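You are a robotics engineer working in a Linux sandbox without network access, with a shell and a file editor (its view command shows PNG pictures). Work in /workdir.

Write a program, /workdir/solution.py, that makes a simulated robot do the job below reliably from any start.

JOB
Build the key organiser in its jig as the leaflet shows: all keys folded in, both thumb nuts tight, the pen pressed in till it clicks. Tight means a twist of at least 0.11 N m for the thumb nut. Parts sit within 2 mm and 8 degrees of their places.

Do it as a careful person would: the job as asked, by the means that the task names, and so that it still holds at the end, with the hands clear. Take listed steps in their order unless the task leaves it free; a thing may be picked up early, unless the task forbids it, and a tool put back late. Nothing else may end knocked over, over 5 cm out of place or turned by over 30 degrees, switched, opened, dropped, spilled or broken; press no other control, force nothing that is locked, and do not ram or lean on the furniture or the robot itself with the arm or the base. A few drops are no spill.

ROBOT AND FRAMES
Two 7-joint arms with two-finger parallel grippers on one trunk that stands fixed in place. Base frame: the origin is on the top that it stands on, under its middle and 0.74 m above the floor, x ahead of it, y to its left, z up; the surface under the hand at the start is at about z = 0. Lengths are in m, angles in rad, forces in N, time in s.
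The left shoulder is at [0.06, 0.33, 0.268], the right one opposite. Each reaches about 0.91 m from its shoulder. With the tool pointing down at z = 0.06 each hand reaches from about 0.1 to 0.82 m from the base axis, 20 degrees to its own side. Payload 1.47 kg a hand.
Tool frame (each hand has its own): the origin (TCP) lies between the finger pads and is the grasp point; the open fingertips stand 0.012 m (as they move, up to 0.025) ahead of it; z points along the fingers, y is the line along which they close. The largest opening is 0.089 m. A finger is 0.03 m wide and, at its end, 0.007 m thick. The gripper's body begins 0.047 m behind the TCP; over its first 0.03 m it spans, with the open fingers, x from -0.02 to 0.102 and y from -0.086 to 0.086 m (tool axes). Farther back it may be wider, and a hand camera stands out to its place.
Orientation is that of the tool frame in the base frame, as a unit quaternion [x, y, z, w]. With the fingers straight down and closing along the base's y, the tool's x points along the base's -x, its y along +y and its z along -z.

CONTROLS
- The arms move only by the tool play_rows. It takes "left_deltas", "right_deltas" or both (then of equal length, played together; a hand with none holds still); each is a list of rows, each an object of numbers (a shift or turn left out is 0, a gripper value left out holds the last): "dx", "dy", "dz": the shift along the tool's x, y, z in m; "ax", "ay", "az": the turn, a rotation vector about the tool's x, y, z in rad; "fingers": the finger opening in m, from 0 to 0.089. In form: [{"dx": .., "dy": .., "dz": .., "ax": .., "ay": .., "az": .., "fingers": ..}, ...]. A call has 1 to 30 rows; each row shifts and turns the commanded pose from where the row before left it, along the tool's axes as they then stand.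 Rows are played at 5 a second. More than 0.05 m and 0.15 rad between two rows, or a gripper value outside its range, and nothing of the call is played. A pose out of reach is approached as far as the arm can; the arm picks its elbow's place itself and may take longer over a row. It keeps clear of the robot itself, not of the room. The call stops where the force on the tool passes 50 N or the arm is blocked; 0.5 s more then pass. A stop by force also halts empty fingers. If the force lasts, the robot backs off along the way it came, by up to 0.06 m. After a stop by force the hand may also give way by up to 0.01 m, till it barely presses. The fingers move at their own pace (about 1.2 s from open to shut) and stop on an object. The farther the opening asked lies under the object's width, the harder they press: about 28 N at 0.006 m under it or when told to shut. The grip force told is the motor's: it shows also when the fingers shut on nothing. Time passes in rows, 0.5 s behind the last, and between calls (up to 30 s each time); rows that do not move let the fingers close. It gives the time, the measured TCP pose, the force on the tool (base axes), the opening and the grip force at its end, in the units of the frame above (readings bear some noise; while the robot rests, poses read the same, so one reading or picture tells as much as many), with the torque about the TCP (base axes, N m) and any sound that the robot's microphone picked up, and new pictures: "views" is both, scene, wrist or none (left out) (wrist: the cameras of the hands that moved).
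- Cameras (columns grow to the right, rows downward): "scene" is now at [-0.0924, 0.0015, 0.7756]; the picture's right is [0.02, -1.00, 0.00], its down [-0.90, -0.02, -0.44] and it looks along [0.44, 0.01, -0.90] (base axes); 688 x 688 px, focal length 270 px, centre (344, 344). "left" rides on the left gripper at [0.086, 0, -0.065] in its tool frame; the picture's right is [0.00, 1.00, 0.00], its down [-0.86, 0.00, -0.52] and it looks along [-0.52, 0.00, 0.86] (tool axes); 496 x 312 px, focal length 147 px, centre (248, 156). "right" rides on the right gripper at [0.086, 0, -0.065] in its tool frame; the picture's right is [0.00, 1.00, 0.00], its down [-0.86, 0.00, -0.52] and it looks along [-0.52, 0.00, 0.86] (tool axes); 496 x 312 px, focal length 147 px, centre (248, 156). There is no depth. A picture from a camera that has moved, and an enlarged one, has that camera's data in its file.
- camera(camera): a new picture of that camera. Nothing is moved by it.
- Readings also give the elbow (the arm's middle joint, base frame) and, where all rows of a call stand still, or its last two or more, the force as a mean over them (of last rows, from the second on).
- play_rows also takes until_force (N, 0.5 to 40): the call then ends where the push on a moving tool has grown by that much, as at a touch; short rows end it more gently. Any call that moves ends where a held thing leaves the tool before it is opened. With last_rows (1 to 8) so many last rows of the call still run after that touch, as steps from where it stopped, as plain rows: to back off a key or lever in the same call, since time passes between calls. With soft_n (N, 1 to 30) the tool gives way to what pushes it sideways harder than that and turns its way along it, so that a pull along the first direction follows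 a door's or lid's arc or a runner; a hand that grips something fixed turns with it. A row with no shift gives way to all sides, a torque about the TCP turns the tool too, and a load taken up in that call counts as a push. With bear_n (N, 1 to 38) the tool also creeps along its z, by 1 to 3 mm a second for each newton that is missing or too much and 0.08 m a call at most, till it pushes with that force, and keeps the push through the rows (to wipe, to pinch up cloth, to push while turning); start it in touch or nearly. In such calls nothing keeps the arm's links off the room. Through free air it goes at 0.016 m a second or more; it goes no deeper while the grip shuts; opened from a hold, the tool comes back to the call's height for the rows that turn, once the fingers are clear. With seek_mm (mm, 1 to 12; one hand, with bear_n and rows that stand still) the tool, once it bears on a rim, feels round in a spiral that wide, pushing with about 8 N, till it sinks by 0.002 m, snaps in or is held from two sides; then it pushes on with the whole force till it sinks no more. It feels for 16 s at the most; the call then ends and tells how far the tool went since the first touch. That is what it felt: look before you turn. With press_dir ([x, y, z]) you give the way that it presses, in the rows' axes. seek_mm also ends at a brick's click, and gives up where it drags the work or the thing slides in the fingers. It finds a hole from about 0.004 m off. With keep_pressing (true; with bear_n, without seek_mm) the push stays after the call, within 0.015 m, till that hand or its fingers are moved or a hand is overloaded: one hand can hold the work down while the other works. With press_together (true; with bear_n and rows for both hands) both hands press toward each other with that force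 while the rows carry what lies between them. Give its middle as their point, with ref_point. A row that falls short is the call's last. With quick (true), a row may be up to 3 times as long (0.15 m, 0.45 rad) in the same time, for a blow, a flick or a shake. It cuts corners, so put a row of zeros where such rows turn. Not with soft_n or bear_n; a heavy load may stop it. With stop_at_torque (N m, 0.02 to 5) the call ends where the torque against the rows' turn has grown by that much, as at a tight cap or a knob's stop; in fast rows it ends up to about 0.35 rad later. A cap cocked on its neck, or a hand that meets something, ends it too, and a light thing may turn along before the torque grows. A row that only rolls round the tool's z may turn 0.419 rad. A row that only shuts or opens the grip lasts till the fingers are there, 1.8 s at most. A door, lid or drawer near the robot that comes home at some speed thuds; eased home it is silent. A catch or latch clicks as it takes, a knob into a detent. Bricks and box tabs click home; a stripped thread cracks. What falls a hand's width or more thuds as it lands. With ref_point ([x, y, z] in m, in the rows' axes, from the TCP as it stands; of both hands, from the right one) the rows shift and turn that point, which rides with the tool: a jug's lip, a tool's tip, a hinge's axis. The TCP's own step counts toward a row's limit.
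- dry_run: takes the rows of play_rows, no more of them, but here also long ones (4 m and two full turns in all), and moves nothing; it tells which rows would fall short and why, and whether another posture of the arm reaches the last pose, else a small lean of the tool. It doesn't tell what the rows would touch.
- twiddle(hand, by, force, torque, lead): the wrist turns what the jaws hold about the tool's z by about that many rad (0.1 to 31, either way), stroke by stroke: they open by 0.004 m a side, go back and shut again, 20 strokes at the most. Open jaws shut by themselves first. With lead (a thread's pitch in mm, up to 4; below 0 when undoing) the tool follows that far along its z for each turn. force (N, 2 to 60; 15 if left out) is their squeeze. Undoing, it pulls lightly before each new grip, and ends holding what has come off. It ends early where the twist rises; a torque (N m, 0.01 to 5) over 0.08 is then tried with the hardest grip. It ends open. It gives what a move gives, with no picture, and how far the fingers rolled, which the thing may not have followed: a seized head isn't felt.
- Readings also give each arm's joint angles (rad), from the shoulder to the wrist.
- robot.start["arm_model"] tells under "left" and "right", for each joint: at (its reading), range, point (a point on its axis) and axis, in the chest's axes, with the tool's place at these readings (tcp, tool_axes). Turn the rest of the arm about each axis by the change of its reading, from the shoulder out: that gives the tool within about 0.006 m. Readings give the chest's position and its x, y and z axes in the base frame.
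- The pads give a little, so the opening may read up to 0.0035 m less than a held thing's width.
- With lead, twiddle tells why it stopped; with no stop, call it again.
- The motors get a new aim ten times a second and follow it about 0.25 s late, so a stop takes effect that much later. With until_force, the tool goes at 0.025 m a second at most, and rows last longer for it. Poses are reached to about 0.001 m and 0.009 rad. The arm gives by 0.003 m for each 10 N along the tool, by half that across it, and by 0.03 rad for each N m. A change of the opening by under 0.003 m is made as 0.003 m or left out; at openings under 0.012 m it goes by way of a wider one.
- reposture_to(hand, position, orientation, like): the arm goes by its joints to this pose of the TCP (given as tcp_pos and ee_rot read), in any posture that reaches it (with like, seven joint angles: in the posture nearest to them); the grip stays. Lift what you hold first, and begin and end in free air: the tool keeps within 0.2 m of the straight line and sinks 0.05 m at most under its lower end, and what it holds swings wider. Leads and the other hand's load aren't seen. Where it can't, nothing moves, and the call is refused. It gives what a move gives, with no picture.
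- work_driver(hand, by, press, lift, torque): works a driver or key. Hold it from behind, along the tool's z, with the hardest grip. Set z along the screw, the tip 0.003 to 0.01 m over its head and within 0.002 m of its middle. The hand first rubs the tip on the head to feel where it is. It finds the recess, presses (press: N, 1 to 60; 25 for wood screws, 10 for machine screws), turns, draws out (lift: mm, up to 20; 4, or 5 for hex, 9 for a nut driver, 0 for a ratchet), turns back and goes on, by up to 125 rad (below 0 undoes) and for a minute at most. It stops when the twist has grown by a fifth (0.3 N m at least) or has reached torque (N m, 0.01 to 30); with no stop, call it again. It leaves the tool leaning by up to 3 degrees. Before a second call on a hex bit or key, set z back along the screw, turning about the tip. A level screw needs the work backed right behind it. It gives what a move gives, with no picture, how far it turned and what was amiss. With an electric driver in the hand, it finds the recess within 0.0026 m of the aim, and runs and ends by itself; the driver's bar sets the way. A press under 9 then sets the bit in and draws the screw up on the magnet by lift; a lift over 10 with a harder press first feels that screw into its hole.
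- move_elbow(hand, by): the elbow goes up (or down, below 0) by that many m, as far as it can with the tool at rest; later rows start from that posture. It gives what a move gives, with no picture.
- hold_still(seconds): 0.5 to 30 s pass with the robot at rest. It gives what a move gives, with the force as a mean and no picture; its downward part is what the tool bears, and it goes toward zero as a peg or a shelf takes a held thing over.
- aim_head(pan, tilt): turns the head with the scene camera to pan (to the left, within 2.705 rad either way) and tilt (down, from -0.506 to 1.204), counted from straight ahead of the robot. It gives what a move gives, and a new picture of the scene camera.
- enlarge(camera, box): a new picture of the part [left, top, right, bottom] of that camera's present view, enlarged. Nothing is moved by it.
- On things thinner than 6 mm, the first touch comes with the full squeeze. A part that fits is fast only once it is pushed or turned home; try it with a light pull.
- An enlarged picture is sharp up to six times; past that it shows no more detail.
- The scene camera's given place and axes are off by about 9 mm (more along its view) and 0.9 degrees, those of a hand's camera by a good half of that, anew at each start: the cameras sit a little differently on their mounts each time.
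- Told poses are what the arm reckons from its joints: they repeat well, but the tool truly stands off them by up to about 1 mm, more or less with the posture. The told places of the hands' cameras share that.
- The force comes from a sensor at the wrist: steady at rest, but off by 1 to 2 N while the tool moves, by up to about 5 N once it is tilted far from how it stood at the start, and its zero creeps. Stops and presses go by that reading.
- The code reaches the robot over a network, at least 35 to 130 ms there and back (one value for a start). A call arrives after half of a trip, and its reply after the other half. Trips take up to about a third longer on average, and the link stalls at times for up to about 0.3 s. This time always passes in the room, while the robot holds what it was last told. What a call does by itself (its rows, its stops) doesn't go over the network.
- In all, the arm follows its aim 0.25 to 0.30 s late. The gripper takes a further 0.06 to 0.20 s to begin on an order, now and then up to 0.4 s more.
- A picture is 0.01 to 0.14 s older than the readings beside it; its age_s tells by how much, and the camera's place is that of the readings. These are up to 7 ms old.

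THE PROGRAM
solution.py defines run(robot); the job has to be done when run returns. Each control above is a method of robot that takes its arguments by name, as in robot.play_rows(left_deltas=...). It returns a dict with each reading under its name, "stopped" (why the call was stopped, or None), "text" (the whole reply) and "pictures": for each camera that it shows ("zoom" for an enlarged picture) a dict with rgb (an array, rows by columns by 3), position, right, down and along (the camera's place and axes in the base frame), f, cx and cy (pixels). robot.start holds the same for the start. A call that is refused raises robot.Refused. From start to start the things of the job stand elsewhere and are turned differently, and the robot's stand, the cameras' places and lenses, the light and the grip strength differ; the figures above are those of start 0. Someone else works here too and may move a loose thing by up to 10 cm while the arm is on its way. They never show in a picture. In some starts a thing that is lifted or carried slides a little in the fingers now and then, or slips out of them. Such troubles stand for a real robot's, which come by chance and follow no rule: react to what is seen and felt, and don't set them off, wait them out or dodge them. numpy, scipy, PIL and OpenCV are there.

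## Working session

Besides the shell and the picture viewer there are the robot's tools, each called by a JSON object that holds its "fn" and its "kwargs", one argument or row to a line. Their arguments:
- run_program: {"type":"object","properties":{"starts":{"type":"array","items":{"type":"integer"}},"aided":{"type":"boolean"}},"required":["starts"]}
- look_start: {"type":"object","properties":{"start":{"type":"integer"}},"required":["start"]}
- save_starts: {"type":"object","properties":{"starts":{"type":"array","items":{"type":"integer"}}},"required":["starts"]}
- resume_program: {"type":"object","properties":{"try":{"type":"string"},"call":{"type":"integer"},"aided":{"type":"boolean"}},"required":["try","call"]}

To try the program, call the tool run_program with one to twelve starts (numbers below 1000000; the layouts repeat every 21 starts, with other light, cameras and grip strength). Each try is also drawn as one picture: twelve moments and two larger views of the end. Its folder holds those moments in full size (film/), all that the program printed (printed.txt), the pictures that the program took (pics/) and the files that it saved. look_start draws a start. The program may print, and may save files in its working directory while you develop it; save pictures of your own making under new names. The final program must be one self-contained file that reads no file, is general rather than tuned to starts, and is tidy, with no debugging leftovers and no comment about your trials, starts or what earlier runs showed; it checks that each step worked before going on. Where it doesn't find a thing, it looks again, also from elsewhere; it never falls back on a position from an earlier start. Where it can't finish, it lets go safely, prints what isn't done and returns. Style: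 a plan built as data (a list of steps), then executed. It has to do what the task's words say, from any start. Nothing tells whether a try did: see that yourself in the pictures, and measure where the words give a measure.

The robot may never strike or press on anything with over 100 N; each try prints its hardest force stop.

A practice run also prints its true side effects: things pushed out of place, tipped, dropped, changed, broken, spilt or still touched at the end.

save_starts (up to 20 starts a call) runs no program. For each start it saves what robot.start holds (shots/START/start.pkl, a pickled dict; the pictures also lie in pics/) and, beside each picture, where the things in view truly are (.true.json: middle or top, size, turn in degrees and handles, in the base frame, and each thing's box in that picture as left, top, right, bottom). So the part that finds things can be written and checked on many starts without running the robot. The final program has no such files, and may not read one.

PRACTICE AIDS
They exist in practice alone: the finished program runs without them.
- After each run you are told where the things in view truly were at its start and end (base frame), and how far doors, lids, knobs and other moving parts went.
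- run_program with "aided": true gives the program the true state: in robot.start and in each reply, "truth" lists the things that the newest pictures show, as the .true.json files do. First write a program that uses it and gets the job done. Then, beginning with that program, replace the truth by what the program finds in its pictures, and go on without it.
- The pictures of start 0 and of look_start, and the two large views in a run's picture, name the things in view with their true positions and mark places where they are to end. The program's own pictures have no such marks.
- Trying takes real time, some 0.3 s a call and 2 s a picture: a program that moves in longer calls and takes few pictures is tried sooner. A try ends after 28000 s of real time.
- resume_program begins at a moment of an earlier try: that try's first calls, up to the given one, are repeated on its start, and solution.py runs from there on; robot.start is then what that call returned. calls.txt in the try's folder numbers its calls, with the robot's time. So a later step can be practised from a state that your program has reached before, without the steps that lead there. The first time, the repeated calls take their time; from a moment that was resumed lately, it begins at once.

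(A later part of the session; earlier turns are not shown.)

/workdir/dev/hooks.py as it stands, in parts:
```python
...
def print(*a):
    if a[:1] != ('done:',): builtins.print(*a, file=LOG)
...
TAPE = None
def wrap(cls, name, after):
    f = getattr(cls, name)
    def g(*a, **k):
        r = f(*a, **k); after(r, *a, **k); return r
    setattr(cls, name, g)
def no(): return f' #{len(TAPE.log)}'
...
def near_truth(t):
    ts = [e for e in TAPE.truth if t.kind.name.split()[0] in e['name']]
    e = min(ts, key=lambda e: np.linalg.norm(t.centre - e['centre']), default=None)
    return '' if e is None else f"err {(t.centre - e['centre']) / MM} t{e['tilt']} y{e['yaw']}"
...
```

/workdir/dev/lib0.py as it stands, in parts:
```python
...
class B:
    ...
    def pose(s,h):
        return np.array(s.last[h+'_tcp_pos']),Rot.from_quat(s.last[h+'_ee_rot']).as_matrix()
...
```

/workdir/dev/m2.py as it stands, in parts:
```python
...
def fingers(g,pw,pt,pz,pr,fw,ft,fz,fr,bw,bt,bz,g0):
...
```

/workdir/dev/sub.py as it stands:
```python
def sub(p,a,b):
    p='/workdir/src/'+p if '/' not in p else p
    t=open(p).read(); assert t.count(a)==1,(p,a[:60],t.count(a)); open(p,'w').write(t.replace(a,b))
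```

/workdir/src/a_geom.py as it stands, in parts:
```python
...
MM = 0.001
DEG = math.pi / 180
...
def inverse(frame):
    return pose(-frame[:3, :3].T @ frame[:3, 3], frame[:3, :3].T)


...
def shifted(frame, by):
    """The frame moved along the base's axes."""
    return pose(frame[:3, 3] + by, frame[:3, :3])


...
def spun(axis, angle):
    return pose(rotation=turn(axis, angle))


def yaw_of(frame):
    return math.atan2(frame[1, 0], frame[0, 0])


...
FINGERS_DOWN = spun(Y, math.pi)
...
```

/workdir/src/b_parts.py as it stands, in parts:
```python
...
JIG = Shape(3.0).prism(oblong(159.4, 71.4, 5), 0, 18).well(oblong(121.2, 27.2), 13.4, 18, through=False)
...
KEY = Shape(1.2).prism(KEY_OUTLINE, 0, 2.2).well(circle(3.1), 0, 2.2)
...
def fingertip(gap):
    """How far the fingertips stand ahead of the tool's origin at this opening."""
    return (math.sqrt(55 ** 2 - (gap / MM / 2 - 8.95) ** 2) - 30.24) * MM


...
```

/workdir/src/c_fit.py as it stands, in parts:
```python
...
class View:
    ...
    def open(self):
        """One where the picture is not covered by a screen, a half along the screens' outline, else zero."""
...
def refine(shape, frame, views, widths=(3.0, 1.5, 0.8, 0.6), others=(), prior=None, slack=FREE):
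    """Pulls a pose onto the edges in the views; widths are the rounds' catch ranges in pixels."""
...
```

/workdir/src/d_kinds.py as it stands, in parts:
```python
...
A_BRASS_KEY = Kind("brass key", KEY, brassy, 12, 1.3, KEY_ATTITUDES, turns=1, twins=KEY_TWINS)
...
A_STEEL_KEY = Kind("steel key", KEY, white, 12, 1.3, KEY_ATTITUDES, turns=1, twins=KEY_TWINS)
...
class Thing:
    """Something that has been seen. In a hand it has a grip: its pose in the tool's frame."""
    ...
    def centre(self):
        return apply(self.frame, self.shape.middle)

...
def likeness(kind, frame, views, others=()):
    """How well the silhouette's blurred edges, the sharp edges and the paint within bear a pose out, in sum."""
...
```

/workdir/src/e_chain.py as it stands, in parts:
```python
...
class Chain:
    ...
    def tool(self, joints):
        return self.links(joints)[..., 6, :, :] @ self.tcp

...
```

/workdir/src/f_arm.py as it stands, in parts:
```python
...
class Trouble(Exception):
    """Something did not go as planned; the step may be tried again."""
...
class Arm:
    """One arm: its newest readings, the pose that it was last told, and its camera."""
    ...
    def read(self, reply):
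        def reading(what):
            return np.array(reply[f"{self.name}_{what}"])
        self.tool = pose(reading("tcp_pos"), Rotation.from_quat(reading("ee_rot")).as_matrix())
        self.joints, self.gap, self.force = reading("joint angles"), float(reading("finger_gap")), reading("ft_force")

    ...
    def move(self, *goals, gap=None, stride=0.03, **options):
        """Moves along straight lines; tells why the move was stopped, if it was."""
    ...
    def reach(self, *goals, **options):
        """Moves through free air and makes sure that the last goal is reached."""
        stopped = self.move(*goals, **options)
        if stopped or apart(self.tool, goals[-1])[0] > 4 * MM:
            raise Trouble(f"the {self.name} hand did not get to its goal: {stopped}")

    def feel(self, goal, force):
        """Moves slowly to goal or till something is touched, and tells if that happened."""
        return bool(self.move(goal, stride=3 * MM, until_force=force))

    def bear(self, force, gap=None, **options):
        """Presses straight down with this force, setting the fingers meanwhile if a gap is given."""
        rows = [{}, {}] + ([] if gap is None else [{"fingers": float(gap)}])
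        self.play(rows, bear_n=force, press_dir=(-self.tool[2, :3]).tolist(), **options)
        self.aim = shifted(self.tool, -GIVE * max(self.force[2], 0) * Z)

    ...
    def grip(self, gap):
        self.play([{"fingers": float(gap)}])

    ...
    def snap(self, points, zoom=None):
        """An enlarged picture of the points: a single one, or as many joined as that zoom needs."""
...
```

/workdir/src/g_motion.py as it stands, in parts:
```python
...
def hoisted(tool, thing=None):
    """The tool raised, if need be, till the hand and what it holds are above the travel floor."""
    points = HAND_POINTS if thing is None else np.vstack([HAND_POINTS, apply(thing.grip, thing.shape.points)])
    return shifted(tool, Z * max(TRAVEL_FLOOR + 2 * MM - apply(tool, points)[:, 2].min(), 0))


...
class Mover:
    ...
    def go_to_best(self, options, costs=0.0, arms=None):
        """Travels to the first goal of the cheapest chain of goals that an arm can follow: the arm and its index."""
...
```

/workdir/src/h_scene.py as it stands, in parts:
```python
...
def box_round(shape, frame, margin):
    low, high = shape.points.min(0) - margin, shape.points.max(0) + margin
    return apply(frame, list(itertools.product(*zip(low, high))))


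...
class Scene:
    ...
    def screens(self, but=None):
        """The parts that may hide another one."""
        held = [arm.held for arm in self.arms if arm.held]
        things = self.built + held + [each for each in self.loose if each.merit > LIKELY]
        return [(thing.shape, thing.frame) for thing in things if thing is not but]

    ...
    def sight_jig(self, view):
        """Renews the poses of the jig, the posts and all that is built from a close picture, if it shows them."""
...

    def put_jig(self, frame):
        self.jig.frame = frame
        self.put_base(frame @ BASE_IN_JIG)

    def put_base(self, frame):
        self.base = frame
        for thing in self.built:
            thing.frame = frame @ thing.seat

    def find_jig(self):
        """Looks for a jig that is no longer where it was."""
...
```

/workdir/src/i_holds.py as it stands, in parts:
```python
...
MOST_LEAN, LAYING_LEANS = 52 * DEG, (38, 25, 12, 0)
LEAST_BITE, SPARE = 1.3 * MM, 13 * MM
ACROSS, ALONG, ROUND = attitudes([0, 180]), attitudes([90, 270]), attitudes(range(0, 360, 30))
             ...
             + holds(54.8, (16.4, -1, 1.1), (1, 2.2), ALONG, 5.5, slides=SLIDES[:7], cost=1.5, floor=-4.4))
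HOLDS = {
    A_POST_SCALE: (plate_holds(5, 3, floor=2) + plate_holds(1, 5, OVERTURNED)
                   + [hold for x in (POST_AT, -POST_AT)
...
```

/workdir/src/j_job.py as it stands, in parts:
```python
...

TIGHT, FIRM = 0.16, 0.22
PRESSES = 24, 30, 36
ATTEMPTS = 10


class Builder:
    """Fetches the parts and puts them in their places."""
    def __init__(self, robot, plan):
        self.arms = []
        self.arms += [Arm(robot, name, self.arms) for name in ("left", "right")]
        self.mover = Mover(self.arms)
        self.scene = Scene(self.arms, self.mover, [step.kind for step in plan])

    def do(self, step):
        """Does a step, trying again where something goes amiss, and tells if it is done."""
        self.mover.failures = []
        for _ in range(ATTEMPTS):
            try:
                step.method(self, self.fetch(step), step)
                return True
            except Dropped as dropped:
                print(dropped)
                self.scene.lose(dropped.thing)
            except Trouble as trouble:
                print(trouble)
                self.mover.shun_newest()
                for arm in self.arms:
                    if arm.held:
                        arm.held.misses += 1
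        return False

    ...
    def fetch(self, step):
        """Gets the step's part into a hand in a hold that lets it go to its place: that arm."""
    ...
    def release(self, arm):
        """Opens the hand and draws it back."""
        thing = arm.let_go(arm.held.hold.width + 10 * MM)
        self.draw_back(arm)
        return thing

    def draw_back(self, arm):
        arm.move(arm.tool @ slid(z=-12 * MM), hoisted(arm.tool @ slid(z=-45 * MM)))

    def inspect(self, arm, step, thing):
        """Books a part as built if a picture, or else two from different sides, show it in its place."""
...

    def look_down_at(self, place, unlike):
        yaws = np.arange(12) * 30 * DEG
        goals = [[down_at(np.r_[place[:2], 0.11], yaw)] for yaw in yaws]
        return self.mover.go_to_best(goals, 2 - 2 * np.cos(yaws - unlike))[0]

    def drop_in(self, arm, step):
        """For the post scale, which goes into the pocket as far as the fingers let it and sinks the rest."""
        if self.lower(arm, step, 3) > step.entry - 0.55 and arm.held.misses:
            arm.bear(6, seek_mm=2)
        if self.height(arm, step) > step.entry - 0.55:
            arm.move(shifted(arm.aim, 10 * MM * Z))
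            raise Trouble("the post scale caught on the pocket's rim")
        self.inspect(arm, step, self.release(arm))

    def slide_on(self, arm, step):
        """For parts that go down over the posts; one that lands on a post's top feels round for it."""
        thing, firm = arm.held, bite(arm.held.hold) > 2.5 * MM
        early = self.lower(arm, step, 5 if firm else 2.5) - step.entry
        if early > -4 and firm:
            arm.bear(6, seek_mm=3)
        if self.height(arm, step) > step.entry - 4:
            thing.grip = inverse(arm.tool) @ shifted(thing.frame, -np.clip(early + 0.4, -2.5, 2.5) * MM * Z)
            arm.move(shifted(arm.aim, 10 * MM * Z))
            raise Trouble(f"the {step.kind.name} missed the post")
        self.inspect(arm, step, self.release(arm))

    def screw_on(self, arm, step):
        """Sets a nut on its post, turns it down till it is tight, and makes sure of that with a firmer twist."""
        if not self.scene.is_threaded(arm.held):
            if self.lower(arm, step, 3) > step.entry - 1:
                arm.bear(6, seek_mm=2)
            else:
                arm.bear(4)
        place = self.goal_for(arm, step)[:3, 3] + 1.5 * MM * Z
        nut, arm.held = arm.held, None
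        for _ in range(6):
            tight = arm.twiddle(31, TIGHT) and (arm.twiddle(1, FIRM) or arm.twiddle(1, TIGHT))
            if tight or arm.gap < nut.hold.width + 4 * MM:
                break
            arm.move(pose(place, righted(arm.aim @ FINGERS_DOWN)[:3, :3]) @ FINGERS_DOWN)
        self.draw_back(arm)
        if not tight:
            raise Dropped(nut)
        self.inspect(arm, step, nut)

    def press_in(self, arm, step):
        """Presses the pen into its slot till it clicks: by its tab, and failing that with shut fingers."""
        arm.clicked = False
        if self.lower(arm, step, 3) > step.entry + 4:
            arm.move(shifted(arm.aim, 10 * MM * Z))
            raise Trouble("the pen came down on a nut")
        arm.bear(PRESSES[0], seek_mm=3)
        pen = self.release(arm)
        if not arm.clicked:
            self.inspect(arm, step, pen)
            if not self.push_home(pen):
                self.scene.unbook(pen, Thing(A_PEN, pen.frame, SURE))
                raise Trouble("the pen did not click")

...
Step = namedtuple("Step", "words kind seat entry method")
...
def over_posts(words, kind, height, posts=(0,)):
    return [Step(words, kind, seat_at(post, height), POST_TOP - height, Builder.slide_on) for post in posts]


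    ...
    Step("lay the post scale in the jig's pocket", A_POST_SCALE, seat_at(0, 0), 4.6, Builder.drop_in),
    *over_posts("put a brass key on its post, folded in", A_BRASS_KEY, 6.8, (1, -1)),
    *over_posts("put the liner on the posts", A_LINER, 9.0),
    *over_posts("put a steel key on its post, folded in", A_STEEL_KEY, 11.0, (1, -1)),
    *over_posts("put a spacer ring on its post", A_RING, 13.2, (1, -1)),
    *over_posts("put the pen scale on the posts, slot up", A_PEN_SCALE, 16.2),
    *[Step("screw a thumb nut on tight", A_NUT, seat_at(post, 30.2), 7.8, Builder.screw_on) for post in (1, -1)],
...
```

```bash
cd /workdir; cat src/d_kinds.py; cat dev/hooks.py dev/build.py; cat dev/chk.py
```

```text
# ---------------------------------------------------------------- what each kind of thing looks like

def tint(rgb, more, less):
    return (rgb[..., more] - rgb[..., less]) / np.sqrt(rgb.max(-1) + 20)


def ramp(values, low, high):
    return ((values - low) / (high - low)).clip(0, 1)


def blue(rgb):
    return ramp(tint(rgb, 2, 0), 3.3, 6)


def red(rgb):
    return ramp(tint(rgb, 0, 1), 4, 6.5)


def grey(rgb):
    return ramp(tint(rgb, 2, 0), -4, 0)


def black(rgb):
    return 1 - ramp(rgb.max(-1), 35, 90)


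def white(rgb):
    return ramp(rgb.min(-1), 70, 220)


def brassy(rgb):
    return ramp(rgb[..., 1], 60, 220) / 2 + ramp(tint(rgb, 1, 2) - tint(rgb, 0, 1), 0.5, 4) / 2


def orange(rgb):
    return ramp(tint(rgb, 0, 1), 2.6, 4.4)


def steel_or_orange(rgb):
    steel = ramp(tint(rgb, 2, 0), -3.2, -1.2) * ramp(tint(rgb, 2, 0), 2.4, 1.2)
    return np.maximum(ramp(tint(rgb, 0, 1), 3.4, 5.2), 0.7 * steel * ramp(rgb.max(-1), 40, 90))


def unpainted(rgb):
    return 0 * rgb[..., 0]


def slot_shows(frame, views, others):
    return support(SLOT, frame, views, others)


def tab_shows(frame, views, others):
    """The share of the pen's tab that is seen to be orange, less the share that is seen not to be."""
    points = apply(frame, WITHIN_TAB)
    return np.mean([(2 * orange(sample(view.tone, view.project(points)[0])) - 1)
                    * view.shows(points, [(BARREL, frame), *others]) for view in views])


def top_shows(frame, views, others):
    """Above zero if the nut's top face is seen to be plain, below zero if it is not, as the underside with its collar."""
    points, marks = apply(frame, ON_NUT), []
    for view in views:
        seen, tones = view.shows(points, others), sample(view.tone, view.project(points)[0]).mean(-1)
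        spokes = seen.reshape(4, -1).all(0)
        if spokes.sum() > 6 and unit(view.camera[:3, 3] - frame[:3, 3]) @ frame[:3, 2] > 0.4:
            dark, middle, light = np.percentile(tones[seen], (8, 50, 92))
            _, inner, _, outer = tones.reshape(4, -1)[:, spokes]
            step = max(abs(np.median(inner - outer)) / (middle + 10) - 0.08, 0)
            marks.append(np.clip(0.9 - 2 * (light - dark) / (middle + 10) - 4 * step, -1, 0.4))
    return sum(marks) / len(views)


def attitudes(yaws, *leans):
    """Turns about the upright, in degrees, of a thing that lies flat or has a lean: a roll and a pitch."""
    return [turn(Z, yaw * DEG) @ turn(Y, pitch * DEG) @ turn(X, roll * DEG)
            for roll, pitch in leans or [(0, 0)] for yaw in yaws]


def turns_at(height, rotations):
    """The rotations made about a point on a thing's z, so many mm up."""
    return [about(height * MM * Z, pose(rotation=rotation)) for rotation in rotations]


class Kind:
    """A kind of thing: its looks, the height of its foot, the grid and the attitudes at which it is sought, and its symmetry.

    It fits its place in so many turns about its z. Twins are moves that are easily mistaken for none,
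    and the hallmark rates a detail that tells them apart. Fallen attitudes are tried where the others fit nothing well."""

    def __init__(self, name, shape, paint, height, pitch, attitudes,
                 turns=2, twins=(), reversible=False, hallmark=None, fallen=()):
        self.name, self.shape, self.paint, self.twins, self.hallmark = name, shape, paint, twins, hallmark
        self.height, self.pitch, self.attitudes, self.fallen = height, pitch, attitudes, fallen
        self.turns = [spun(Z, 2 * math.pi * k / turns) for k in range(turns)]
        self.round, self.reversible = turns > 2, reversible

    def tidy(self, frame):
        """The same pose with its better face up and, if the thing is round, its y level."""
        if self.reversible and frame[2, 2] < 0:
            frame = frame @ about(self.shape.middle, spun(X, math.pi))
        if self.round:
            side = unit(np.cross(Z, frame[:3, 2])) if abs(frame[2, 2]) < math.cos(2 * DEG) else Y
            frame = frame @ spun(Z, math.atan2(-side @ frame[:3, 0], side @ frame[:3, 1]))
        return frame


PLATE_ATTITUDES = attitudes(range(0, 180, 4), (0, 0), (0, 18), (35, 0))
TOPPLED, ON_EDGE = attitudes(range(0, 360, 4), (113, 0), (85, 0)), attitudes(range(0, 180, 4), (90, 0))
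KEY_ATTITUDES = attitudes(range(0, 360, 8)) + attitudes(range(0, 360, 12), (45, 0), (0, 35))
RING_ATTITUDES = attitudes([0]) + attitudes(range(0, 360, 45), (40, 0))
NUT_ATTITUDES = attitudes([0]) + attitudes(range(0, 360, 30), (22, 0), (52, 0), (90, 0))
ANY_ROLL = [(roll, 0) for roll in range(0, 360, 45)]
PEN_ATTITUDES = attitudes(range(0, 180, 8), *ANY_ROLL)
FLIP = attitudes([0], (180, 0))
KEY_TWINS = turns_at(1.1, FLIP)
RING_TWINS = turns_at(1.5, RING_ATTITUDES[1::2])
NUT_TWINS = turns_at(2, FLIP + attitudes(range(0, 360, 60), (40, 0), (90, 0), (140, 0)))
PEN_TWINS = turns_at(0, attitudes([0, 180], *ANY_ROLL))

A_LEAFLET = Kind("leaflet", LEAFLET, grey, 0, 5, attitudes(range(60, 121, 3)))
A_BOARD = Kind("parts board", BOARD, grey, 0, 4, attitudes(range(0, 180, 3)))
A_JIG = Kind("jig", JIG, grey, 0, 3, attitudes(range(0, 180, 4)))
A_POST_SCALE = Kind("post scale", POST_SCALE, blue, 10, 2, PLATE_ATTITUDES, fallen=TOPPLED)
A_BRASS_KEY = Kind("brass key", KEY, brassy, 12, 1.3, KEY_ATTITUDES, turns=1, twins=KEY_TWINS)
A_LINER = Kind("liner", LINER, red, 13, 2, PLATE_ATTITUDES, reversible=True)
A_STEEL_KEY = Kind("steel key", KEY, white, 12, 1.3, KEY_ATTITUDES, turns=1, twins=KEY_TWINS)
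A_RING = Kind("spacer ring", RING, white, 12, 1, RING_ATTITUDES, turns=12, twins=RING_TWINS, reversible=True)
A_PEN_SCALE = Kind("pen scale", PEN_SCALE, blue, 12, 2, PLATE_ATTITUDES,
                   twins=turns_at(4, FLIP), hallmark=slot_shows, fallen=ON_EDGE)
A_NUT = Kind("thumb nut", NUT, black, 4, 1, NUT_ATTITUDES, turns=12, twins=NUT_TWINS, hallmark=top_shows)
A_PEN = Kind("pen", PEN, steel_or_orange, 5, 1.3, PEN_ATTITUDES, twins=PEN_TWINS, hallmark=tab_shows)


# ---------------------------------------------------------------- recognising things

POSSIBLE, CONFIRMED, LIKELY, SURE = 1.35, 1.7, 1.85, 2.4
ROUGHLY = np.array([5 * MM, 5 * MM, 8 * MM, 18 * DEG, 18 * DEG, 8 * DEG])
NEARLY = np.array([2.5 * MM] * 3 + [6 * DEG] * 3)
KNOWN = np.array([0.3 * MM] * 3 + [5 * DEG] * 3)
TWIN_SPREAD = np.array([2 * MM] * 3 + [12 * DEG] * 3)
RESTING_HEIGHTS = np.array([0, 8, 16, 18]) * MM


class Thing:
    """Something that has been seen. In a hand it has a grip: its pose in the tool's frame."""

    def __init__(self, kind, frame, merit=0.0):
        self.kind, self.shape, self.frame, self.merit = kind, kind.shape, frame, merit
        self.grip = self.hold = self.use = self.seat = None
        self.misses = 0

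    @property
    def centre(self):
        return apply(self.frame, self.shape.middle)

    def overlaps(self, other, slack=2.5 * MM):
        """The share of this thing that lies in the other or within slack of it."""
        points = apply(inverse(other.frame) @ self.frame, self.shape.edges[self.shape.edges[:, 13] == 1, :3])
        hollow = [(points @ planes[:, :3].T + planes[:, 3]).max(1) < -slack for planes, _, _, _ in other.shape.wells]
        return np.mean((other.shape.distance(points) < slack) & ~np.any(hollow, axis=0))


def showing(shape, frame, views, others=()):
    """Those of the views that show a fair share of the shape."""
    return [view for view in views if view.shows(apply(frame, shape.skin), others).mean() > 0.4]


def likeness(kind, frame, views, others=()):
    """How well the silhouette's blurred edges, the sharp edges and the paint within bear a pose out, in sum."""
    marks = []
    for view in showing(kind.shape, frame, views, others):
        found = trace(kind.shape, frame, view, others)
        edges = kind.shape.edges[found.index]
        rim = found.rim & (edges[:, 13] == 1) & (edges[:, 15] < 0)
        if rim.sum() > 8:
            pixels, normals, scale = found.pixels[rim][None], found.normals[rim], found.scale[rim, None] * MM
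            cues = sample(view.cues(kind.paint, 1.5 ** round(math.log(max(0.6 * scale.mean(), 1), 1.5))), pixels)
            paint = kind.paint(sample(view.tone, pixels - 1.8 * scale * normals)).mean()
            marks.append(min((cues * cue_weights(normals, True)).sum(-1).mean(), 1.2) * min(1, 4 * paint)
                         + support(kind.shape, frame, [view], others) + paint / 2)
    return sum(marks) / (len(marks) + 0.02)


def raised(frame, lift, views):
    """The pose moved by lift along the line of sight, on which the views are least sure of it."""
    sight = frame[:3, 3] - np.mean([view.camera[:3, 3] for view in views], axis=0)
    return shifted(frame, lift * sight / sight[2])


def rested(kind, frame, views, others, worth):
    """The pose laid flat on the surface under it, if the views agree with that."""
    lowest = apply(frame, kind.shape.points)[:, 2].min()
    if -9 * MM < lowest < 0:
        frame = raised(frame, -lowest, views)
    side = max((spun(X, quarter * math.pi / 2) for quarter in range(4)), key=lambda each: (frame @ each)[2, 2])
    flat = righted(frame @ side) @ inverse(side)
    lifts = RESTING_HEIGHTS - apply(flat, kind.shape.points)[:, 2].min()
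    trials, even = [(worth(frame), frame)], apart(flat, frame)[1] < 3 * DEG
    for lift in sorted(lifts[np.abs(lifts) < (5 if even else 9) * MM], key=abs)[:2]:
        evident = bool(even and abs(lift) < 2 * MM)
        trial = refine(kind.shape, raised(flat, lift, views), views, (4, 2.5, 1.5, 0.8, 0.6)[evident:], others, slack=FLAT)
        trial = aligned(kind, trial, views, others)
        trials.append((worth(trial) + (0.3 if evident else 0.1) - 0.005 * abs(lift) / MM, trial))
    return max(trials, key=lambda each: each[0])[1]


def aligned(kind, frame, views, others):
    """The pose, for a pen slid along its length till the tab covers what is orange: its ribs mislead the edge fit."""
    if kind is not A_PEN:
        return frame
    shifts = np.arange(-24, 25) * 0.25 * MM
    marks = np.array([tab_shows(frame @ slid(x), views, others) for x in shifts])
    return frame @ slid(shifts[marks > marks.max() - 0.02].mean()) if marks.max() > 0.3 else frame


def recognise(kind, frame, views, spread=ROUGHLY, others=(), close=False):
    """The thing of this kind that fits best near the frame. In close views its edges count for more than its paint."""
    def merit(trial):
        detail = kind.hallmark(trial, views, others) if kind.hallmark else 0
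        edges = 1.5 * (support(kind.shape, trial, views, others) - 0.4) + 0.5 * detail if close else 0
        return likeness(kind, trial, views, others) + 0.3 * detail + edges

    def worth(trial):
        return merit(trial) + 0.03 * trial[2, 2]

    def sharpened(trial):
        return aligned(kind, refine(kind.shape, trial, views, (2, 1.2, 0.8, 0.6), others), views, others)

    starts = [(search(kind.shape, paint, [frame], views, spread), paint) for paint in (kind.paint, unpainted)[:1 + close]]
    if close:
        starts.append((refine(kind.shape, frame, views, (8, 6, 4, 3), others, slack=NEARLY), unpainted))
    frame, paint = max(((sharpened(start), paint) for start, paint in starts), key=lambda each: worth(each[0]))
    frames = [frame]
    if worth(frame) > (0.5 if close else 1):
        twins = [search(kind.shape, paint, [frame @ twin], views, TWIN_SPREAD, (1.5, 1, 0.7), 50) for twin in kind.twins]
        frames += [sharpened(twin) for twin in sorted(twins, key=worth)[-5:]]
    frame = max(frames, key=worth)
    frame = max([frame] + [frame @ twin for twin in kind.twins], key=worth)
    frame = kind.tidy(rested(kind, frame, views, others, worth))
    sunk = not -4 * MM < apply(frame, kind.shape.points)[:, 2].min() < 48 * MM
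    return Thing(kind, frame, 0.0 if sunk else merit(frame))


def confirmed(thing, views, others):
    """The thing as close views show it. If it fits poorly as it was thought to lie, it is sought afresh round there."""
    fits = [recognise(thing.kind, thing.frame, views, 1.5 * NEARLY, others, close=True)]
    if fits[0].merit < SURE:
        nearby = [each for each in spot(thing.kind, views, thing.centre, 15 * MM, others, max(thing.centre[2] - 8 * MM, 4 * MM))
                  if np.linalg.norm(each.centre - thing.centre) < 25 * MM]
        fits += [recognise(thing.kind, each.frame, views, NEARLY, others, close=True) for each in nearby[:2]]
    return max(fits, key=lambda each: each.merit)


def spot(kind, views, centre, radius, others=(), height=None):
    """What might be things of this kind round centre, the likeliest first."""
    centre = np.r_[centre[:2], height or kind.height * MM]
    things = []
    for rotations in (kind.attitudes, kind.fallen):
        if not rotations or any(thing.merit > 2.1 for thing in things):
            break
        proposals, tried = [each for view in views for each in propose(kind, rotations, view, centre, radius, 6)], []
        for _, frame in sorted(proposals, key=lambda each: -each[0]):
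            place = apply(frame, kind.shape.middle)
            if len(tried) < 12 and all(np.linalg.norm(place - each) > 9 * MM for each in tried):
                things.append(recognise(kind, frame, showing(kind.shape, frame, views) or views, others=others))
                tried += [place, things[-1].centre]
    return sorted(things, key=lambda thing: -thing.merit)


def spot_fixtures(kind, views, centre, radius):
    """What might be large things of this kind that stand flat on the table, the likeliest first."""
    things, spread = [], np.array([10 * MM, 10 * MM, 1 * MM, 0, 0, 3 * DEG])
    centre = np.r_[centre[:2], kind.height * MM]
    for _, frame in (each for view in views for each in propose(kind, kind.attitudes, view, centre, radius, 4)):
        frame = on_table(frame)
        seeing = showing(kind.shape, frame, views) or views
        frame = search(kind.shape, kind.paint, [frame], seeing, spread, (8, 5, 3), 80)
        marks = [silhouette_marks(kind.shape, frame[None, :3, 3], frame[None, :3, :3], view, kind.paint, 1.5)
                 for view in seeing]
        things.append(Thing(kind, on_table(frame), np.mean(marks)))
    return sorted(things, key=lambda thing: -thing.merit)
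# dev only: records every reply, can replay a recording, prints diagnostics
import pickle, time, traceback, os, zlib
np.set_printoptions(precision=2, suppress=True, linewidth=200)
REPLAY = None  # (path, number of calls)
import faulthandler, builtins
LOG = open('log.txt', 'w', buffering=1); faulthandler.enable(LOG)
def print(*a):
    if a[:1] != ('done:',): builtins.print(*a, file=LOG)
U6 = np.array([MM] * 3 + [DEG] * 3)
class Tape:
    def __init__(s, robot, old=None, upto=0):
        s.robot, s.log, s.old, s.upto = robot, [], old, upto
        s.Refused = robot.Refused
        s.start = old['start'] if old else robot.start
        s.truth = []
    def __getattr__(s, name):
        def f(**a):
            n = len(s.log)
            if s.old and n < s.upto:
                nm, _, r = s.old['log'][n]
                if nm != name: raise SystemExit(f'replay differs at call {n + 1}: {nm} vs {name}')
            else:
                try: r = getattr(s.robot, name)(**a)
                except s.Refused as e: r = str(e)
            s.log.append((name, a, r))
            if isinstance(r, str): print(f'  #{n + 1} {name} refused: {r[:200]}'); raise s.Refused(r)
            if r.get('truth'): s.truth = r['truth']
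            if r.get('stopped') and 'until_force' not in a: print(f'  #{n + 1} {name} stopped: {r["stopped"][:110]}')
            if name == 'twiddle': print(f'  #{n + 1} twiddle', {k: v for k, v in a.items() if k != 'hand'}, r['time_s'], np.array(r[a['hand'] + '_tcp_pos']) * 1000, r[a['hand'] + '_ft_force'], r[a['hand'] + '_ft_torque'], r[a['hand'] + '_finger_gap'], [l[:230] for l in r['text'].split('\n') if not l.startswith(('left_', 'right_', 'chest', 'head', 'time_s', 'truth'))])
            if name not in ('dry_run', 'twiddle', 'enlarge'):
                odd = [l[:200] for l in r['text'].split('\n') if not l.startswith(('left_', 'right_', 'chest', 'head', 'time_s', 'truth', 'stopped', 'left joints', 'right joints'))]
                odd = [l for l in odd if not l.startswith(('stopped in row', 'hardest press', 'stops so far'))]
                if odd: print(f'  #{n + 1} {name} says', odd)
            return r
        return f
TAPE = None
def wrap(cls, name, after):
    f = getattr(cls, name)
    def g(*a, **k):
        r = f(*a, **k); after(r, *a, **k); return r
    setattr(cls, name, g)
def no(): return f' #{len(TAPE.log)}'
def brief(t): return f'{t.kind.name[:7]} {t.merit:.2f} {(t.centre * 1000).round().astype(int).tolist()} t{tilt_of(t.frame) / DEG:.0f}'
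def near_truth(t):
    ts = [e for e in TAPE.truth if t.kind.name.split()[0] in e['name']]
    e = min(ts, key=lambda e: np.linalg.norm(t.centre - e['centre']), default=None)
    return '' if e is None else f"err {(t.centre - e['centre']) / MM} t{e['tilt']} y{e['yaw']}"
wrap(Scene, 'find_fixtures', lambda r, s: print(no(), 'fixtures', [brief(t) for t in [s.jig] + s.boards + s.mover.standing]))
wrap(Scene, 'take_stock', lambda r, s, c, kinds, v: print(no(), 'stock', [brief(t) for t in s.loose if t.kind in kinds]))
wrap(Scene, 'confirm', lambda r, s, arm, t: print(no(), 'confirm', arm.name, brief(t), round(yaw_of(t.frame) / DEG), near_truth(t)))
wrap(Builder, 'go_over', lambda r, s, *a: print(no(), 'over', r[0].name, {FIT: 'fit', PASS: 'pass', LAY: 'lay'}[r[1].use], f'cost {r[1].cost:.1f} w{r[1].hold.width / MM:.0f} lean{math.acos(min(1, -r[1].tool[2, 2])) / DEG:.0f}', 'floor' * bool(r[1].on_floor), r[0].joints))
wrap(Builder, 'close_on', lambda r, s, arm, t, o: print(no(), f'closed gap {arm.gap / MM:.1f} bite {bite(o.hold) / MM:.1f} grip-plan', (offset_of(t.grip, inverse(o.hold.tool)) / U6)[:3]))
def _lies(r, t, seat):
    f = __import__('sys')._getframe(2)
    if 'merits' in f.f_locals: print(no(), 'lies', r, np.round(f.f_locals['merits'], 2), offset_of(t.kind.tidy(t.frame), t.kind.tidy(seat)) / U6)
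_la = lies_at
def lies_at(t, seat):
    r = _la(t, seat); _lies(r, t, seat); return r
wrap(Scene, 'is_seated', lambda r, s, t, v: print(no(), 'seated', r, near_truth(t)))
wrap(Scene, 'unbook', lambda r, s, t, seen: print(no(), 'unbooked', brief(seen), near_truth(seen)))
wrap(Arm, 'bear', lambda r, arm, f, gap=None, **o: gap is None and print(no(), 'bore', f, o, arm.tool[:3, 3] / MM, arm.force, arm.held and near_truth(arm.held)))
wrap(Builder, 'lay_down', lambda r, s, arm: print(no(), 'laid', brief(s.scene.loose[-1])))
wrap(Builder, 'hand_over', lambda r, s, arm: print(no(), 'handed over'))
_sh = Builder.sight_held
def sight_held(s, arm, view):
    before = arm.held.grip; _sh(s, arm, view)
    print(no(), 'held', offset_of(arm.held.grip, before) / U6, f'{support(arm.held.shape, arm.held.frame, [view]):.2f} gap {arm.gap / MM:.1f}', near_truth(arm.held))
Builder.sight_held = sight_held
_sj = Scene.sight_jig
def sight_jig(s, view):
    before = s.jig.frame; r = _sj(s, view)
    print(no(), 'jig', r, offset_of(s.jig.frame, before) / U6, f'z{s.jig.frame[2, 3] / MM:.1f} sup {support(JIG, s.jig.frame, [view], s.screens()):.2f}',
          *(('posts', (inverse(s.jig.frame) @ s.base)[:2, 3] / MM, round(yaw_of(inverse(s.jig.frame) @ s.base) / DEG, 2)) if s.built and r else ()))
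    return r
Scene.sight_jig = sight_jig
wrap(Builder, 'lower', lambda r, s, arm, step, *a: print(no(), f'lowered to {r:.1f} of {step.entry:.1f} F', arm.force, 'off', (inverse(s.scene.base @ step.seat) @ arm.held.frame)[:2, 3] / MM, f't={TAPE.log[-1][2]["time_s"]}', near_truth(arm.held)))
KINDS = {k.name: k for k in (A_LEAFLET, A_BOARD, A_JIG) + BRASS_SET + STEEL_SET}
STATES = []
def pack(t): return dict(kind=t.kind.name, frame=t.frame, merit=t.merit, seat=getattr(t, 'seat', None), shape='B' if t.shape is BRASS_BOARD else 'S' if t.shape is STEEL_BOARD else None)
def unpack(d):
    t = Thing(KINDS[d['kind']], d['frame'], d['merit']); t.seat = d['seat']
    if d['shape']: t.shape = dict(B=BRASS_BOARD, S=STEEL_BOARD)[d['shape']]
    return t
_do = Builder.do
def do(s, step):
    c = s.scene; n = next(i for i, e in enumerate(PLAN) if e is step)
    if n < SKIP[0]: return True
    print('STEP', n)
    STATES.append(dict(step=n, call=len(TAPE.log) + SKIP[1], mounts=[a.mount for a in s.arms], aims=[a.aim for a in s.arms], jig=pack(c.jig), base=c.base, sides=s.mover.sides,
                       **{k: [pack(t) for t in v] for k, v in dict(boards=c.boards, loose=c.loose, built=c.built, standing=s.mover.standing).items()}))
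    return _do(s, step)
Builder.do = do
SKIP = [0, 0]
def restore(c, st):
    for a, m, aim in zip(c.arms, st['mounts'], st['aims']): a.mount, a.aim = m, aim; a.read(TAPE.robot.start)
    c.jig, c.base, c.mover.sides = unpack(st['jig']), st['base'], st['sides']
    c.boards, c.loose, c.built, c.mover.standing = ([unpack(d) for d in st[k]] for k in ('boards', 'loose', 'built', 'standing'))
    for b in c.boards: c.homes.update(dict.fromkeys(BRASS_SET if b.shape is BRASS_BOARD else STEEL_SET, b))
    for t in c.built: c.wanted[t.kind] -= 1
VIEWS = []; BUILDER = []
wrap(Builder, '__init__', lambda r, s, *a: BUILDER.append(s))
def _rec(v, arm, *a):
    h, c = arm.held, BUILDER[0].scene; f = __import__('sys')._getframe(2)
    VIEWS.append(dict(call=len(TAPE.log), arm=arm.name, gap=arm.gap, why=f.f_code.co_name, held=h and h.kind.name, grip=h and h.grip.copy(), built=[(t.kind.name, t.seat) for t in c.built],
                      jig=c.jig and c.jig.frame.copy(), base=c.base, focal=v.focal, centre=v.centre + .5, tool=v.tool, thing=pack(f.f_locals['thing']) if f.f_locals.get('thing') else None, loose=[pack(t) for t in c.loose]))
wrap(Arm, 'snap', _rec)
RESUME = None
_run = run
def run(robot):
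    global TAPE
    TAPE = Tape(robot)
    if RESUME:
        TAPE.start, st = pickle.loads(zlib.decompress(RESUME))
        for p in TAPE.start['pictures'].values(): p['rgb'] = np.zeros(p['rgb'], 'u1')
        SKIP[:] = st['step'], st['call']; Scene.survey = lambda c: restore(c, st)
    t = time.process_time()
    try: _run(TAPE)
    except BaseException: print(traceback.format_exc()[-1500:])
    finally:
        builtins.print('END', *open('log.txt').read().splitlines()[-1:])
        print('rss', __import__('resource').getrusage(0).ru_maxrss >> 10, 'calls', len(TAPE.log), 'cpu', round(time.process_time() - t), 'time', next((r['time_s'] for _, _, r in TAPE.log[::-1] if 'time_s' in r and not isinstance(r, str)), 0))
        for nm, a, r in TAPE.log:
            if nm == 'enlarge' and not isinstance(r, str): r['pictures']['zoom']['rgb'] = None
        start = dict(TAPE.start); start['pictures'] = {k: dict(p, rgb=p['rgb'].shape) for k, p in start['pictures'].items()}
        pickle.dump(dict(start=start, log=TAPE.log, states=STATES, views=VIEWS, mounts={a.name: a.mount for a in BUILDER[0].arms}), open('tape.pkl', 'wb'))
import sys,glob,pickle,zlib
# python3 dev/build.py [hooks.py ...] [RUN_startS:STEP] : concatenates src into solution.py; RUN:STEP embeds the state for resume_program
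files=sorted(glob.glob('/workdir/src/*.py'))
text=''.join(open(f).read() for f in files)
for extra in sys.argv[1:]:
    if ':' in extra:
        run,step=extra.split(':'); T=pickle.load(open(f'/workdir/runs/{run}/tape.pkl','rb'))
        st=[s for s in T['states'] if s['step']==int(step)][0]
        text+=f'\nRESUME = {zlib.compress(pickle.dumps((T["start"],st)))!r}\n'; print('resume',run,'call',st['call'])
    else: text+='\n\n'+open(extra).read()
open('/workdir/solution.py','w').write(text)
compile(text,'solution.py','exec'); print(len(text.splitlines()),'lines')
# python3 dev/chk.py RUN S:x,y,yaw ... : the jig seen from above after the brass keys, after the rings, and in the last picture
import sys,glob,json,cv2,numpy as np
from PIL import Image
run=sys.argv[1]; rows=[]
for item in sys.argv[2:]:
    s,p=item.split(':'); x,y,yaw=map(float,p.split(',')); yaw=np.radians(yaw); d=f'/workdir/runs/{run}_start{s}'
    calls=[l.split() for l in open(d+'/calls.txt')]; names=[c[3] for c in calls]
    files=sorted(glob.glob(d+'/pics/*zoom.png'),key=lambda f:int(f.split('/')[-1].split('_')[0]))
    at=[i for i,n in enumerate(names) if n=='enlarge']; files=dict(zip(at,files[-len(at):])); groups=[]
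    for i in at:
        if names[i-1]!='enlarge': groups.append([])
        groups[-1].append(i)
    def top(g,z):
        u,v=np.meshgrid(np.linspace(-.07,.07,400),np.linspace(.026,-.026,148))
        P=np.dstack([x+u*np.cos(yaw)-v*np.sin(yaw),y+u*np.sin(yaw)+v*np.cos(yaw),z+0*u]); out=np.zeros((148,400,3),'u1'); cov=np.zeros((148,400),bool)
        for i in g:
            c=json.load(open(files[i][:-3]+'json')); im=np.array(Image.open(files[i]).convert('RGB')); L=(P-c['position'])@np.array([c['right'],c['down'],c['along']]).T
            px=(c['f']*L[...,:2]/L[...,2:]+(c['cx']-.5,c['cy']-.5)).astype('f4'); ok=((px>-1)&(px<im.shape[1::-1])).all(2)&(L[...,2]>0)
            out[ok]=cv2.remap(im,px,None,cv2.INTER_LINEAR,borderMode=cv2.BORDER_REPLICATE)[ok]; cov|=ok
        return out,cov.mean()
    looks=[g for g in groups if names[g[0]-4:g[0]-1]==['play_rows']*3 and top(g,.02)[1]>.75]
    tw=[i for i,n in enumerate(names) if n=='twiddle']; early=[g for g in looks if g[0]<tw[0]]
    ims=[top(early[-7],.022)[0],top(early[-2],.028)[0],top(groups[-1],.04)[0]]
    cv2.putText(ims[0],s,(3,16),0,.6,(255,255,0),2); rows.append(np.hstack(ims))
    print(s,'looks before the nuts',len(early),'twiddle lengths',[round(float(calls[i][1])-float(calls[i-1][1])) for i in tw])
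Image.fromarray(np.vstack(rows)).save('/workdir/pics/m.png')
```

```bash
cd /workdir; cat dev/sub.py; cmp solution.py dev/final_037.py && echo same; cp -r src dev/src_037; sed -n 1,75p src/a_geom.py; ls runs/038_start53; ls runs | tail -30; df -h /workdir | tail -1
```

```text
def sub(p,a,b):
    p='/workdir/src/'+p if '/' not in p else p
    t=open(p).read(); assert t.count(a)==1,(p,a[:60],t.count(a)); open(p,'w').write(t.replace(a,b))
same
"""Builds the key organiser in its jig.

The hands' cameras find the jig and the parts by fitting models of them to the pictures. The steps of PLAN, at the end
of this file, are then done in order: each part is looked at from near, taken, seen in the fingers together with the
jig, lowered by feel, and checked in its place. A step that goes amiss is tried again with what is then seen."""

import itertools
import math
from collections import Counter, namedtuple
from functools import cached_property, lru_cache

import cv2
import numpy as np
from scipy.optimize import least_squares
from scipy.spatial import ConvexHull
from scipy.spatial.transform import Rotation

MM = 0.001
DEG = math.pi / 180
X, Y, Z = np.eye(3)


# ---------------------------------------------------------------- poses

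def turn(axis, angle):
    return Rotation.from_rotvec(np.asarray(axis, float) * angle).as_matrix()


def rotvec(matrix):
    return Rotation.from_matrix(matrix).as_rotvec()


def unit(vector):
    vector = np.asarray(vector, float)
    return vector / np.maximum(np.linalg.norm(vector, axis=-1, keepdims=True), 1e-12)


def pose(position=(0, 0, 0), rotation=None):
    """A 4 x 4 rigid transform."""
    result = np.eye(4)
    result[:3, 3] = position
    if rotation is not None:
        result[:3, :3] = rotation
    return result


def inverse(frame):
    return pose(-frame[:3, :3].T @ frame[:3, 3], frame[:3, :3].T)


def apply(frame, points):
    return np.asarray(points, float) @ frame[:3, :3].T + frame[:3, 3]


def shifted(frame, by):
    """The frame moved along the base's axes."""
    return pose(frame[:3, 3] + by, frame[:3, :3])


def slid(x=0.0, y=0.0, z=0.0):
    return pose((x, y, z))


def spun(axis, angle):
    return pose(rotation=turn(axis, angle))


def yaw_of(frame):
    return math.atan2(frame[1, 0], frame[0, 0])


def tilt_of(frame):
    return math.acos(np.clip(frame[2, 2], -1, 1))


calls.txt
film
film.png
pics
printed.txt
solution.py
030_start35
031_start20
031_start22
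031_start36
031_start37
031_start38
031_start39
031_start40
031_start42
032_start20
033_start20
034_start20
035_start20
036_start20
037_start41
037_start43
037_start44
037_start45
037_start46
037_start47
037_start48
037_start49
038_start50
038_start51
038_start52
038_start53
038_start54
038_start55
038_start56
038_start57
/dev/vda        252G  5.0G   77G   7% /
```

```bash
cd /workdir; cat > /tmp/e1.py <<'EOF'
exec(open('/workdir/dev/sub.py').read())
J='j_job.py'
sub(J,'''TIGHT, FIRM = 0.16, 0.22
PRESSES = 24, 30, 36
''','''TIGHT, FIRM = 0.16, 0.22
PRESSES = 24, 30, 36
FOLDED = 4 * DEG
''')
sub(J,"[step.kind for step in plan])","[step.kind for step in plan if step.seat is not None])")
sub(J,"step.method(self, self.fetch(step), step)","step.method(self, step)")
sub(J,'''    def look_down_at(self, place, unlike):
        yaws = np.arange(12) * 30 * DEG
''','''    def look_down_at(self, place, unlike=0.0):
        yaws = np.arange(12) * 30 * DEG
''')
sub(J,'''    def drop_in(self, arm, step):
        """For the post scale, which goes into the pocket as far as the fingers let it and sinks the rest."""
''','''    def drop_in(self, step):
        """For the post scale, which goes into the pocket as far as the fingers let it and sinks the rest."""
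        arm = self.fetch(step)
''')
sub(J,'''    def slide_on(self, arm, step):
        """For parts that go down over the posts; one that lands on a post's top feels round for it."""
''','''    def slide_on(self, step):
        """For parts that go down over the posts; one that lands on a post's top feels round for it.

        The hand eases off before it opens, so that the fingers drag nothing along."""
        arm = self.fetch(step)
''')
sub(J,'''            raise Trouble(f"the {step.kind.name} missed the post")
        self.inspect(arm, step, self.release(arm))

    def screw_on(self, arm, step):
        """Sets a nut on its post, turns it down till it is tight, and makes sure of that with a firmer twist."""
''','''            raise Trouble(f"the {step.kind.name} missed the post")
        arm.move(shifted(arm.tool, 1.5 * MM * Z))
        self.inspect(arm, step, self.release(arm))

    def fold_in(self, step):
        """Looks at the keys that lie on top, before they are covered, and swings in one that stands out."""
        scene = self.scene
        view = self.look_down_at(scene.jig.centre).snap(box_round(JIG, scene.jig.frame, 2 * MM), 4)
        if not scene.sight_jig(view):
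            scene.find_jig()
            raise Trouble("the jig was not where it had been")
        for key in (thing for thing in scene.built if thing.kind is step.kind):
            angle = scene.swing_of(key, view)
            if abs(angle) > FOLDED:
                self.swing_in(key, angle)
                raise Trouble(f"a {key.kind.name} stood out by {abs(angle) / DEG:.0f} degrees")

    def swing_in(self, key, angle):
        """Takes a key that stands out at this angle by its blade and turns it about its post."""
        arcs = np.array([[spun(Z, share * angle) @ tool for share in (1, 0.75, 0.5, 0.25, 0)] for tool in ON_BLADE])
        arm, index = self.mover.go_to_best([[hoisted(arc[0]), arc[0], arc[-1]] for arc in key.frame @ arcs])
        self.scene.sight_jig(arm.snap(box_round(JIG, self.scene.jig.frame, 2 * MM), 4))
        arc = key.frame @ arcs[index]
        arm.reach(shifted(arc[0], 8 * MM * Z), gap=ASTRIDE)
        arm.feel(shifted(arc[0], -2 * MM * Z), 2)
        arm.bear(3, gap=0)
        arm.move(*(shifted(tool, Z * (arm.tool[2, 3] - tool[2, 3])) for tool in arc), until_force=15)
        arm.grip(ASTRIDE)
        self.draw_back(arm)

    def screw_on(self, step):
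        """Sets a nut on its post, turns it down till it is tight, and makes sure of that with a firmer twist."""
        arm = self.fetch(step)
''')
sub(J,'''    def press_in(self, arm, step):
        """Presses the pen into its slot till it clicks: by its tab, and failing that with shut fingers."""
''','''    def press_in(self, step):
        """Presses the pen into its slot till it clicks: by its tab, and failing that with shut fingers."""
        arm = self.fetch(step)
''')
sub(J,'''    *over_posts("put a brass key on its post, folded in", A_BRASS_KEY, 6.8, (1, -1)),
''','''    *over_posts("put a brass key on its post", A_BRASS_KEY, 6.8, (1, -1)),
    Step("have both brass keys folded in", A_BRASS_KEY, None, None, Builder.fold_in),
''')
sub(J,'"put a steel key on its post, folded in"','"put a steel key on its post"')
sub(J,'''    *over_posts("put the pen scale on''','''    Step("have both steel keys folded in", A_STEEL_KEY, None, None, Builder.fold_in),
    *over_posts("put the pen scale on''')
sub('i_holds.py','''HOLDS = {
''','''ON_BLADE = [pose((29 * MM, 0, fingertip(8 * MM)), way) @ FINGERS_DOWN for way in ACROSS]
HOLDS = {
''')
sub('i_holds.py',"LEAST_BITE, SPARE = 1.3 * MM, 13 * MM","LEAST_BITE, SPARE, ASTRIDE = 1.3 * MM, 13 * MM, 16 * MM")
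sub('h_scene.py','''    def put_jig(self, frame):
''','''    def swing_of(self, key, view):
        """The angle by which the picture shows a built key to be turned about its post."""
        others, slack = self.screens(key), np.array([0.4 * MM] * 3 + [0.2 * DEG] * 2 + [2 * DEG])
        fits = [refine(KEY, key.frame @ spun(Z, angle * DEG), [view], (4, 2.5, 1.5, 0.8, 0.6), others, slack=slack)
                for angle in range(-60, 61, 2)]
        merits = [likeness(key.kind, fit, [view], others) for fit in fits]
        return yaw_of(inverse(key.frame) @ fits[np.argmax(merits)]) if max(merits) > 0 else 0.0

    def put_jig(self, frame):
''')
EOF
python3 /tmp/e1.py
cat > dev/inject.py <<'EOF'
# dev only: skews keys before they are checked
def key_truth():
    return [(e['name'][:12], e['yaw'], e['tilt'], round(e['centre'][2] * 1000, 1)) for e in TAPE.truth if 'key' in e['name'] and 'organ' not in e['name']]
def _sw(r, s, key, view):
    f = __import__('sys')._getframe(0)
    print(no(), 'swing', key.kind.name, f'{r / DEG:.1f} seat yaw {yaw_of(key.frame) / DEG:.1f}', f'like {likeness(key.kind, key.frame @ spun(Z, r), [view], s.screens(key)):.2f} at 0: {likeness(key.kind, key.frame, [view], s.screens(key)):.2f}', near_truth(Thing(key.kind, key.frame @ spun(Z, r))))
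wrap(Scene, 'swing_of', _sw)
INJECT = globals().get('INJECT', True)
_fold = Builder.fold_in; DONE_INJ = set()
def fold_in(s, step):
    if INJECT and step.kind not in DONE_INJ:
        DONE_INJ.add(step.kind); dice = np.random.default_rng(int(abs(s.scene.jig.centre[1]) * 1e6) + len(DONE_INJ))
        for key in [t for t in s.scene.built if t.kind is step.kind]:
            a = dice.choice([6, 9, 14, 25, 40]) * dice.choice([-1, 1]) * DEG; seat = key.seat
            print(no(), 'INJECT', round(a / DEG))
            key.seat = seat @ spun(Z, a); s.scene.put_base(s.scene.base)
            try: s.swing_in(key, -a)
            finally: key.seat = seat; s.scene.put_base(s.scene.base)
    return _fold(s, step)
PLAN = [st._replace(method=fold_in) if st.method is _fold else st for st in PLAN]
_mv = Arm.move
def _move(arm, *g, **o):
    if o.get('until_force') == 15: print(no(), f'arc from gap {arm.gap / MM:.1f} z {arm.tool[2, 3] / MM - fingertip(arm.gap) / MM:.1f} F', arm.force)
    r = _mv(arm, *g, **o)
    if o.get('until_force') == 15: print(no(), f'arc to gap {arm.gap / MM:.1f} F', arm.force, r)
    return r
Arm.move = _move
EOF
python3 dev/build.py dev/hooks.py dev/inject.py; grep -n "STEP\|print" dev/hooks.py | head -5
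```

```text
2525 lines
1:# dev only: records every reply, can replay a recording, prints diagnostics
3:np.set_printoptions(precision=2, suppress=True, linewidth=200)
7:def print(*a):
8:    if a[:1] != ('done:',): builtins.print(*a, file=LOG)
26:            if isinstance(r, str): print(f'  #{n + 1} {name} refused: {r[:200]}'); raise s.Refused(r)
```

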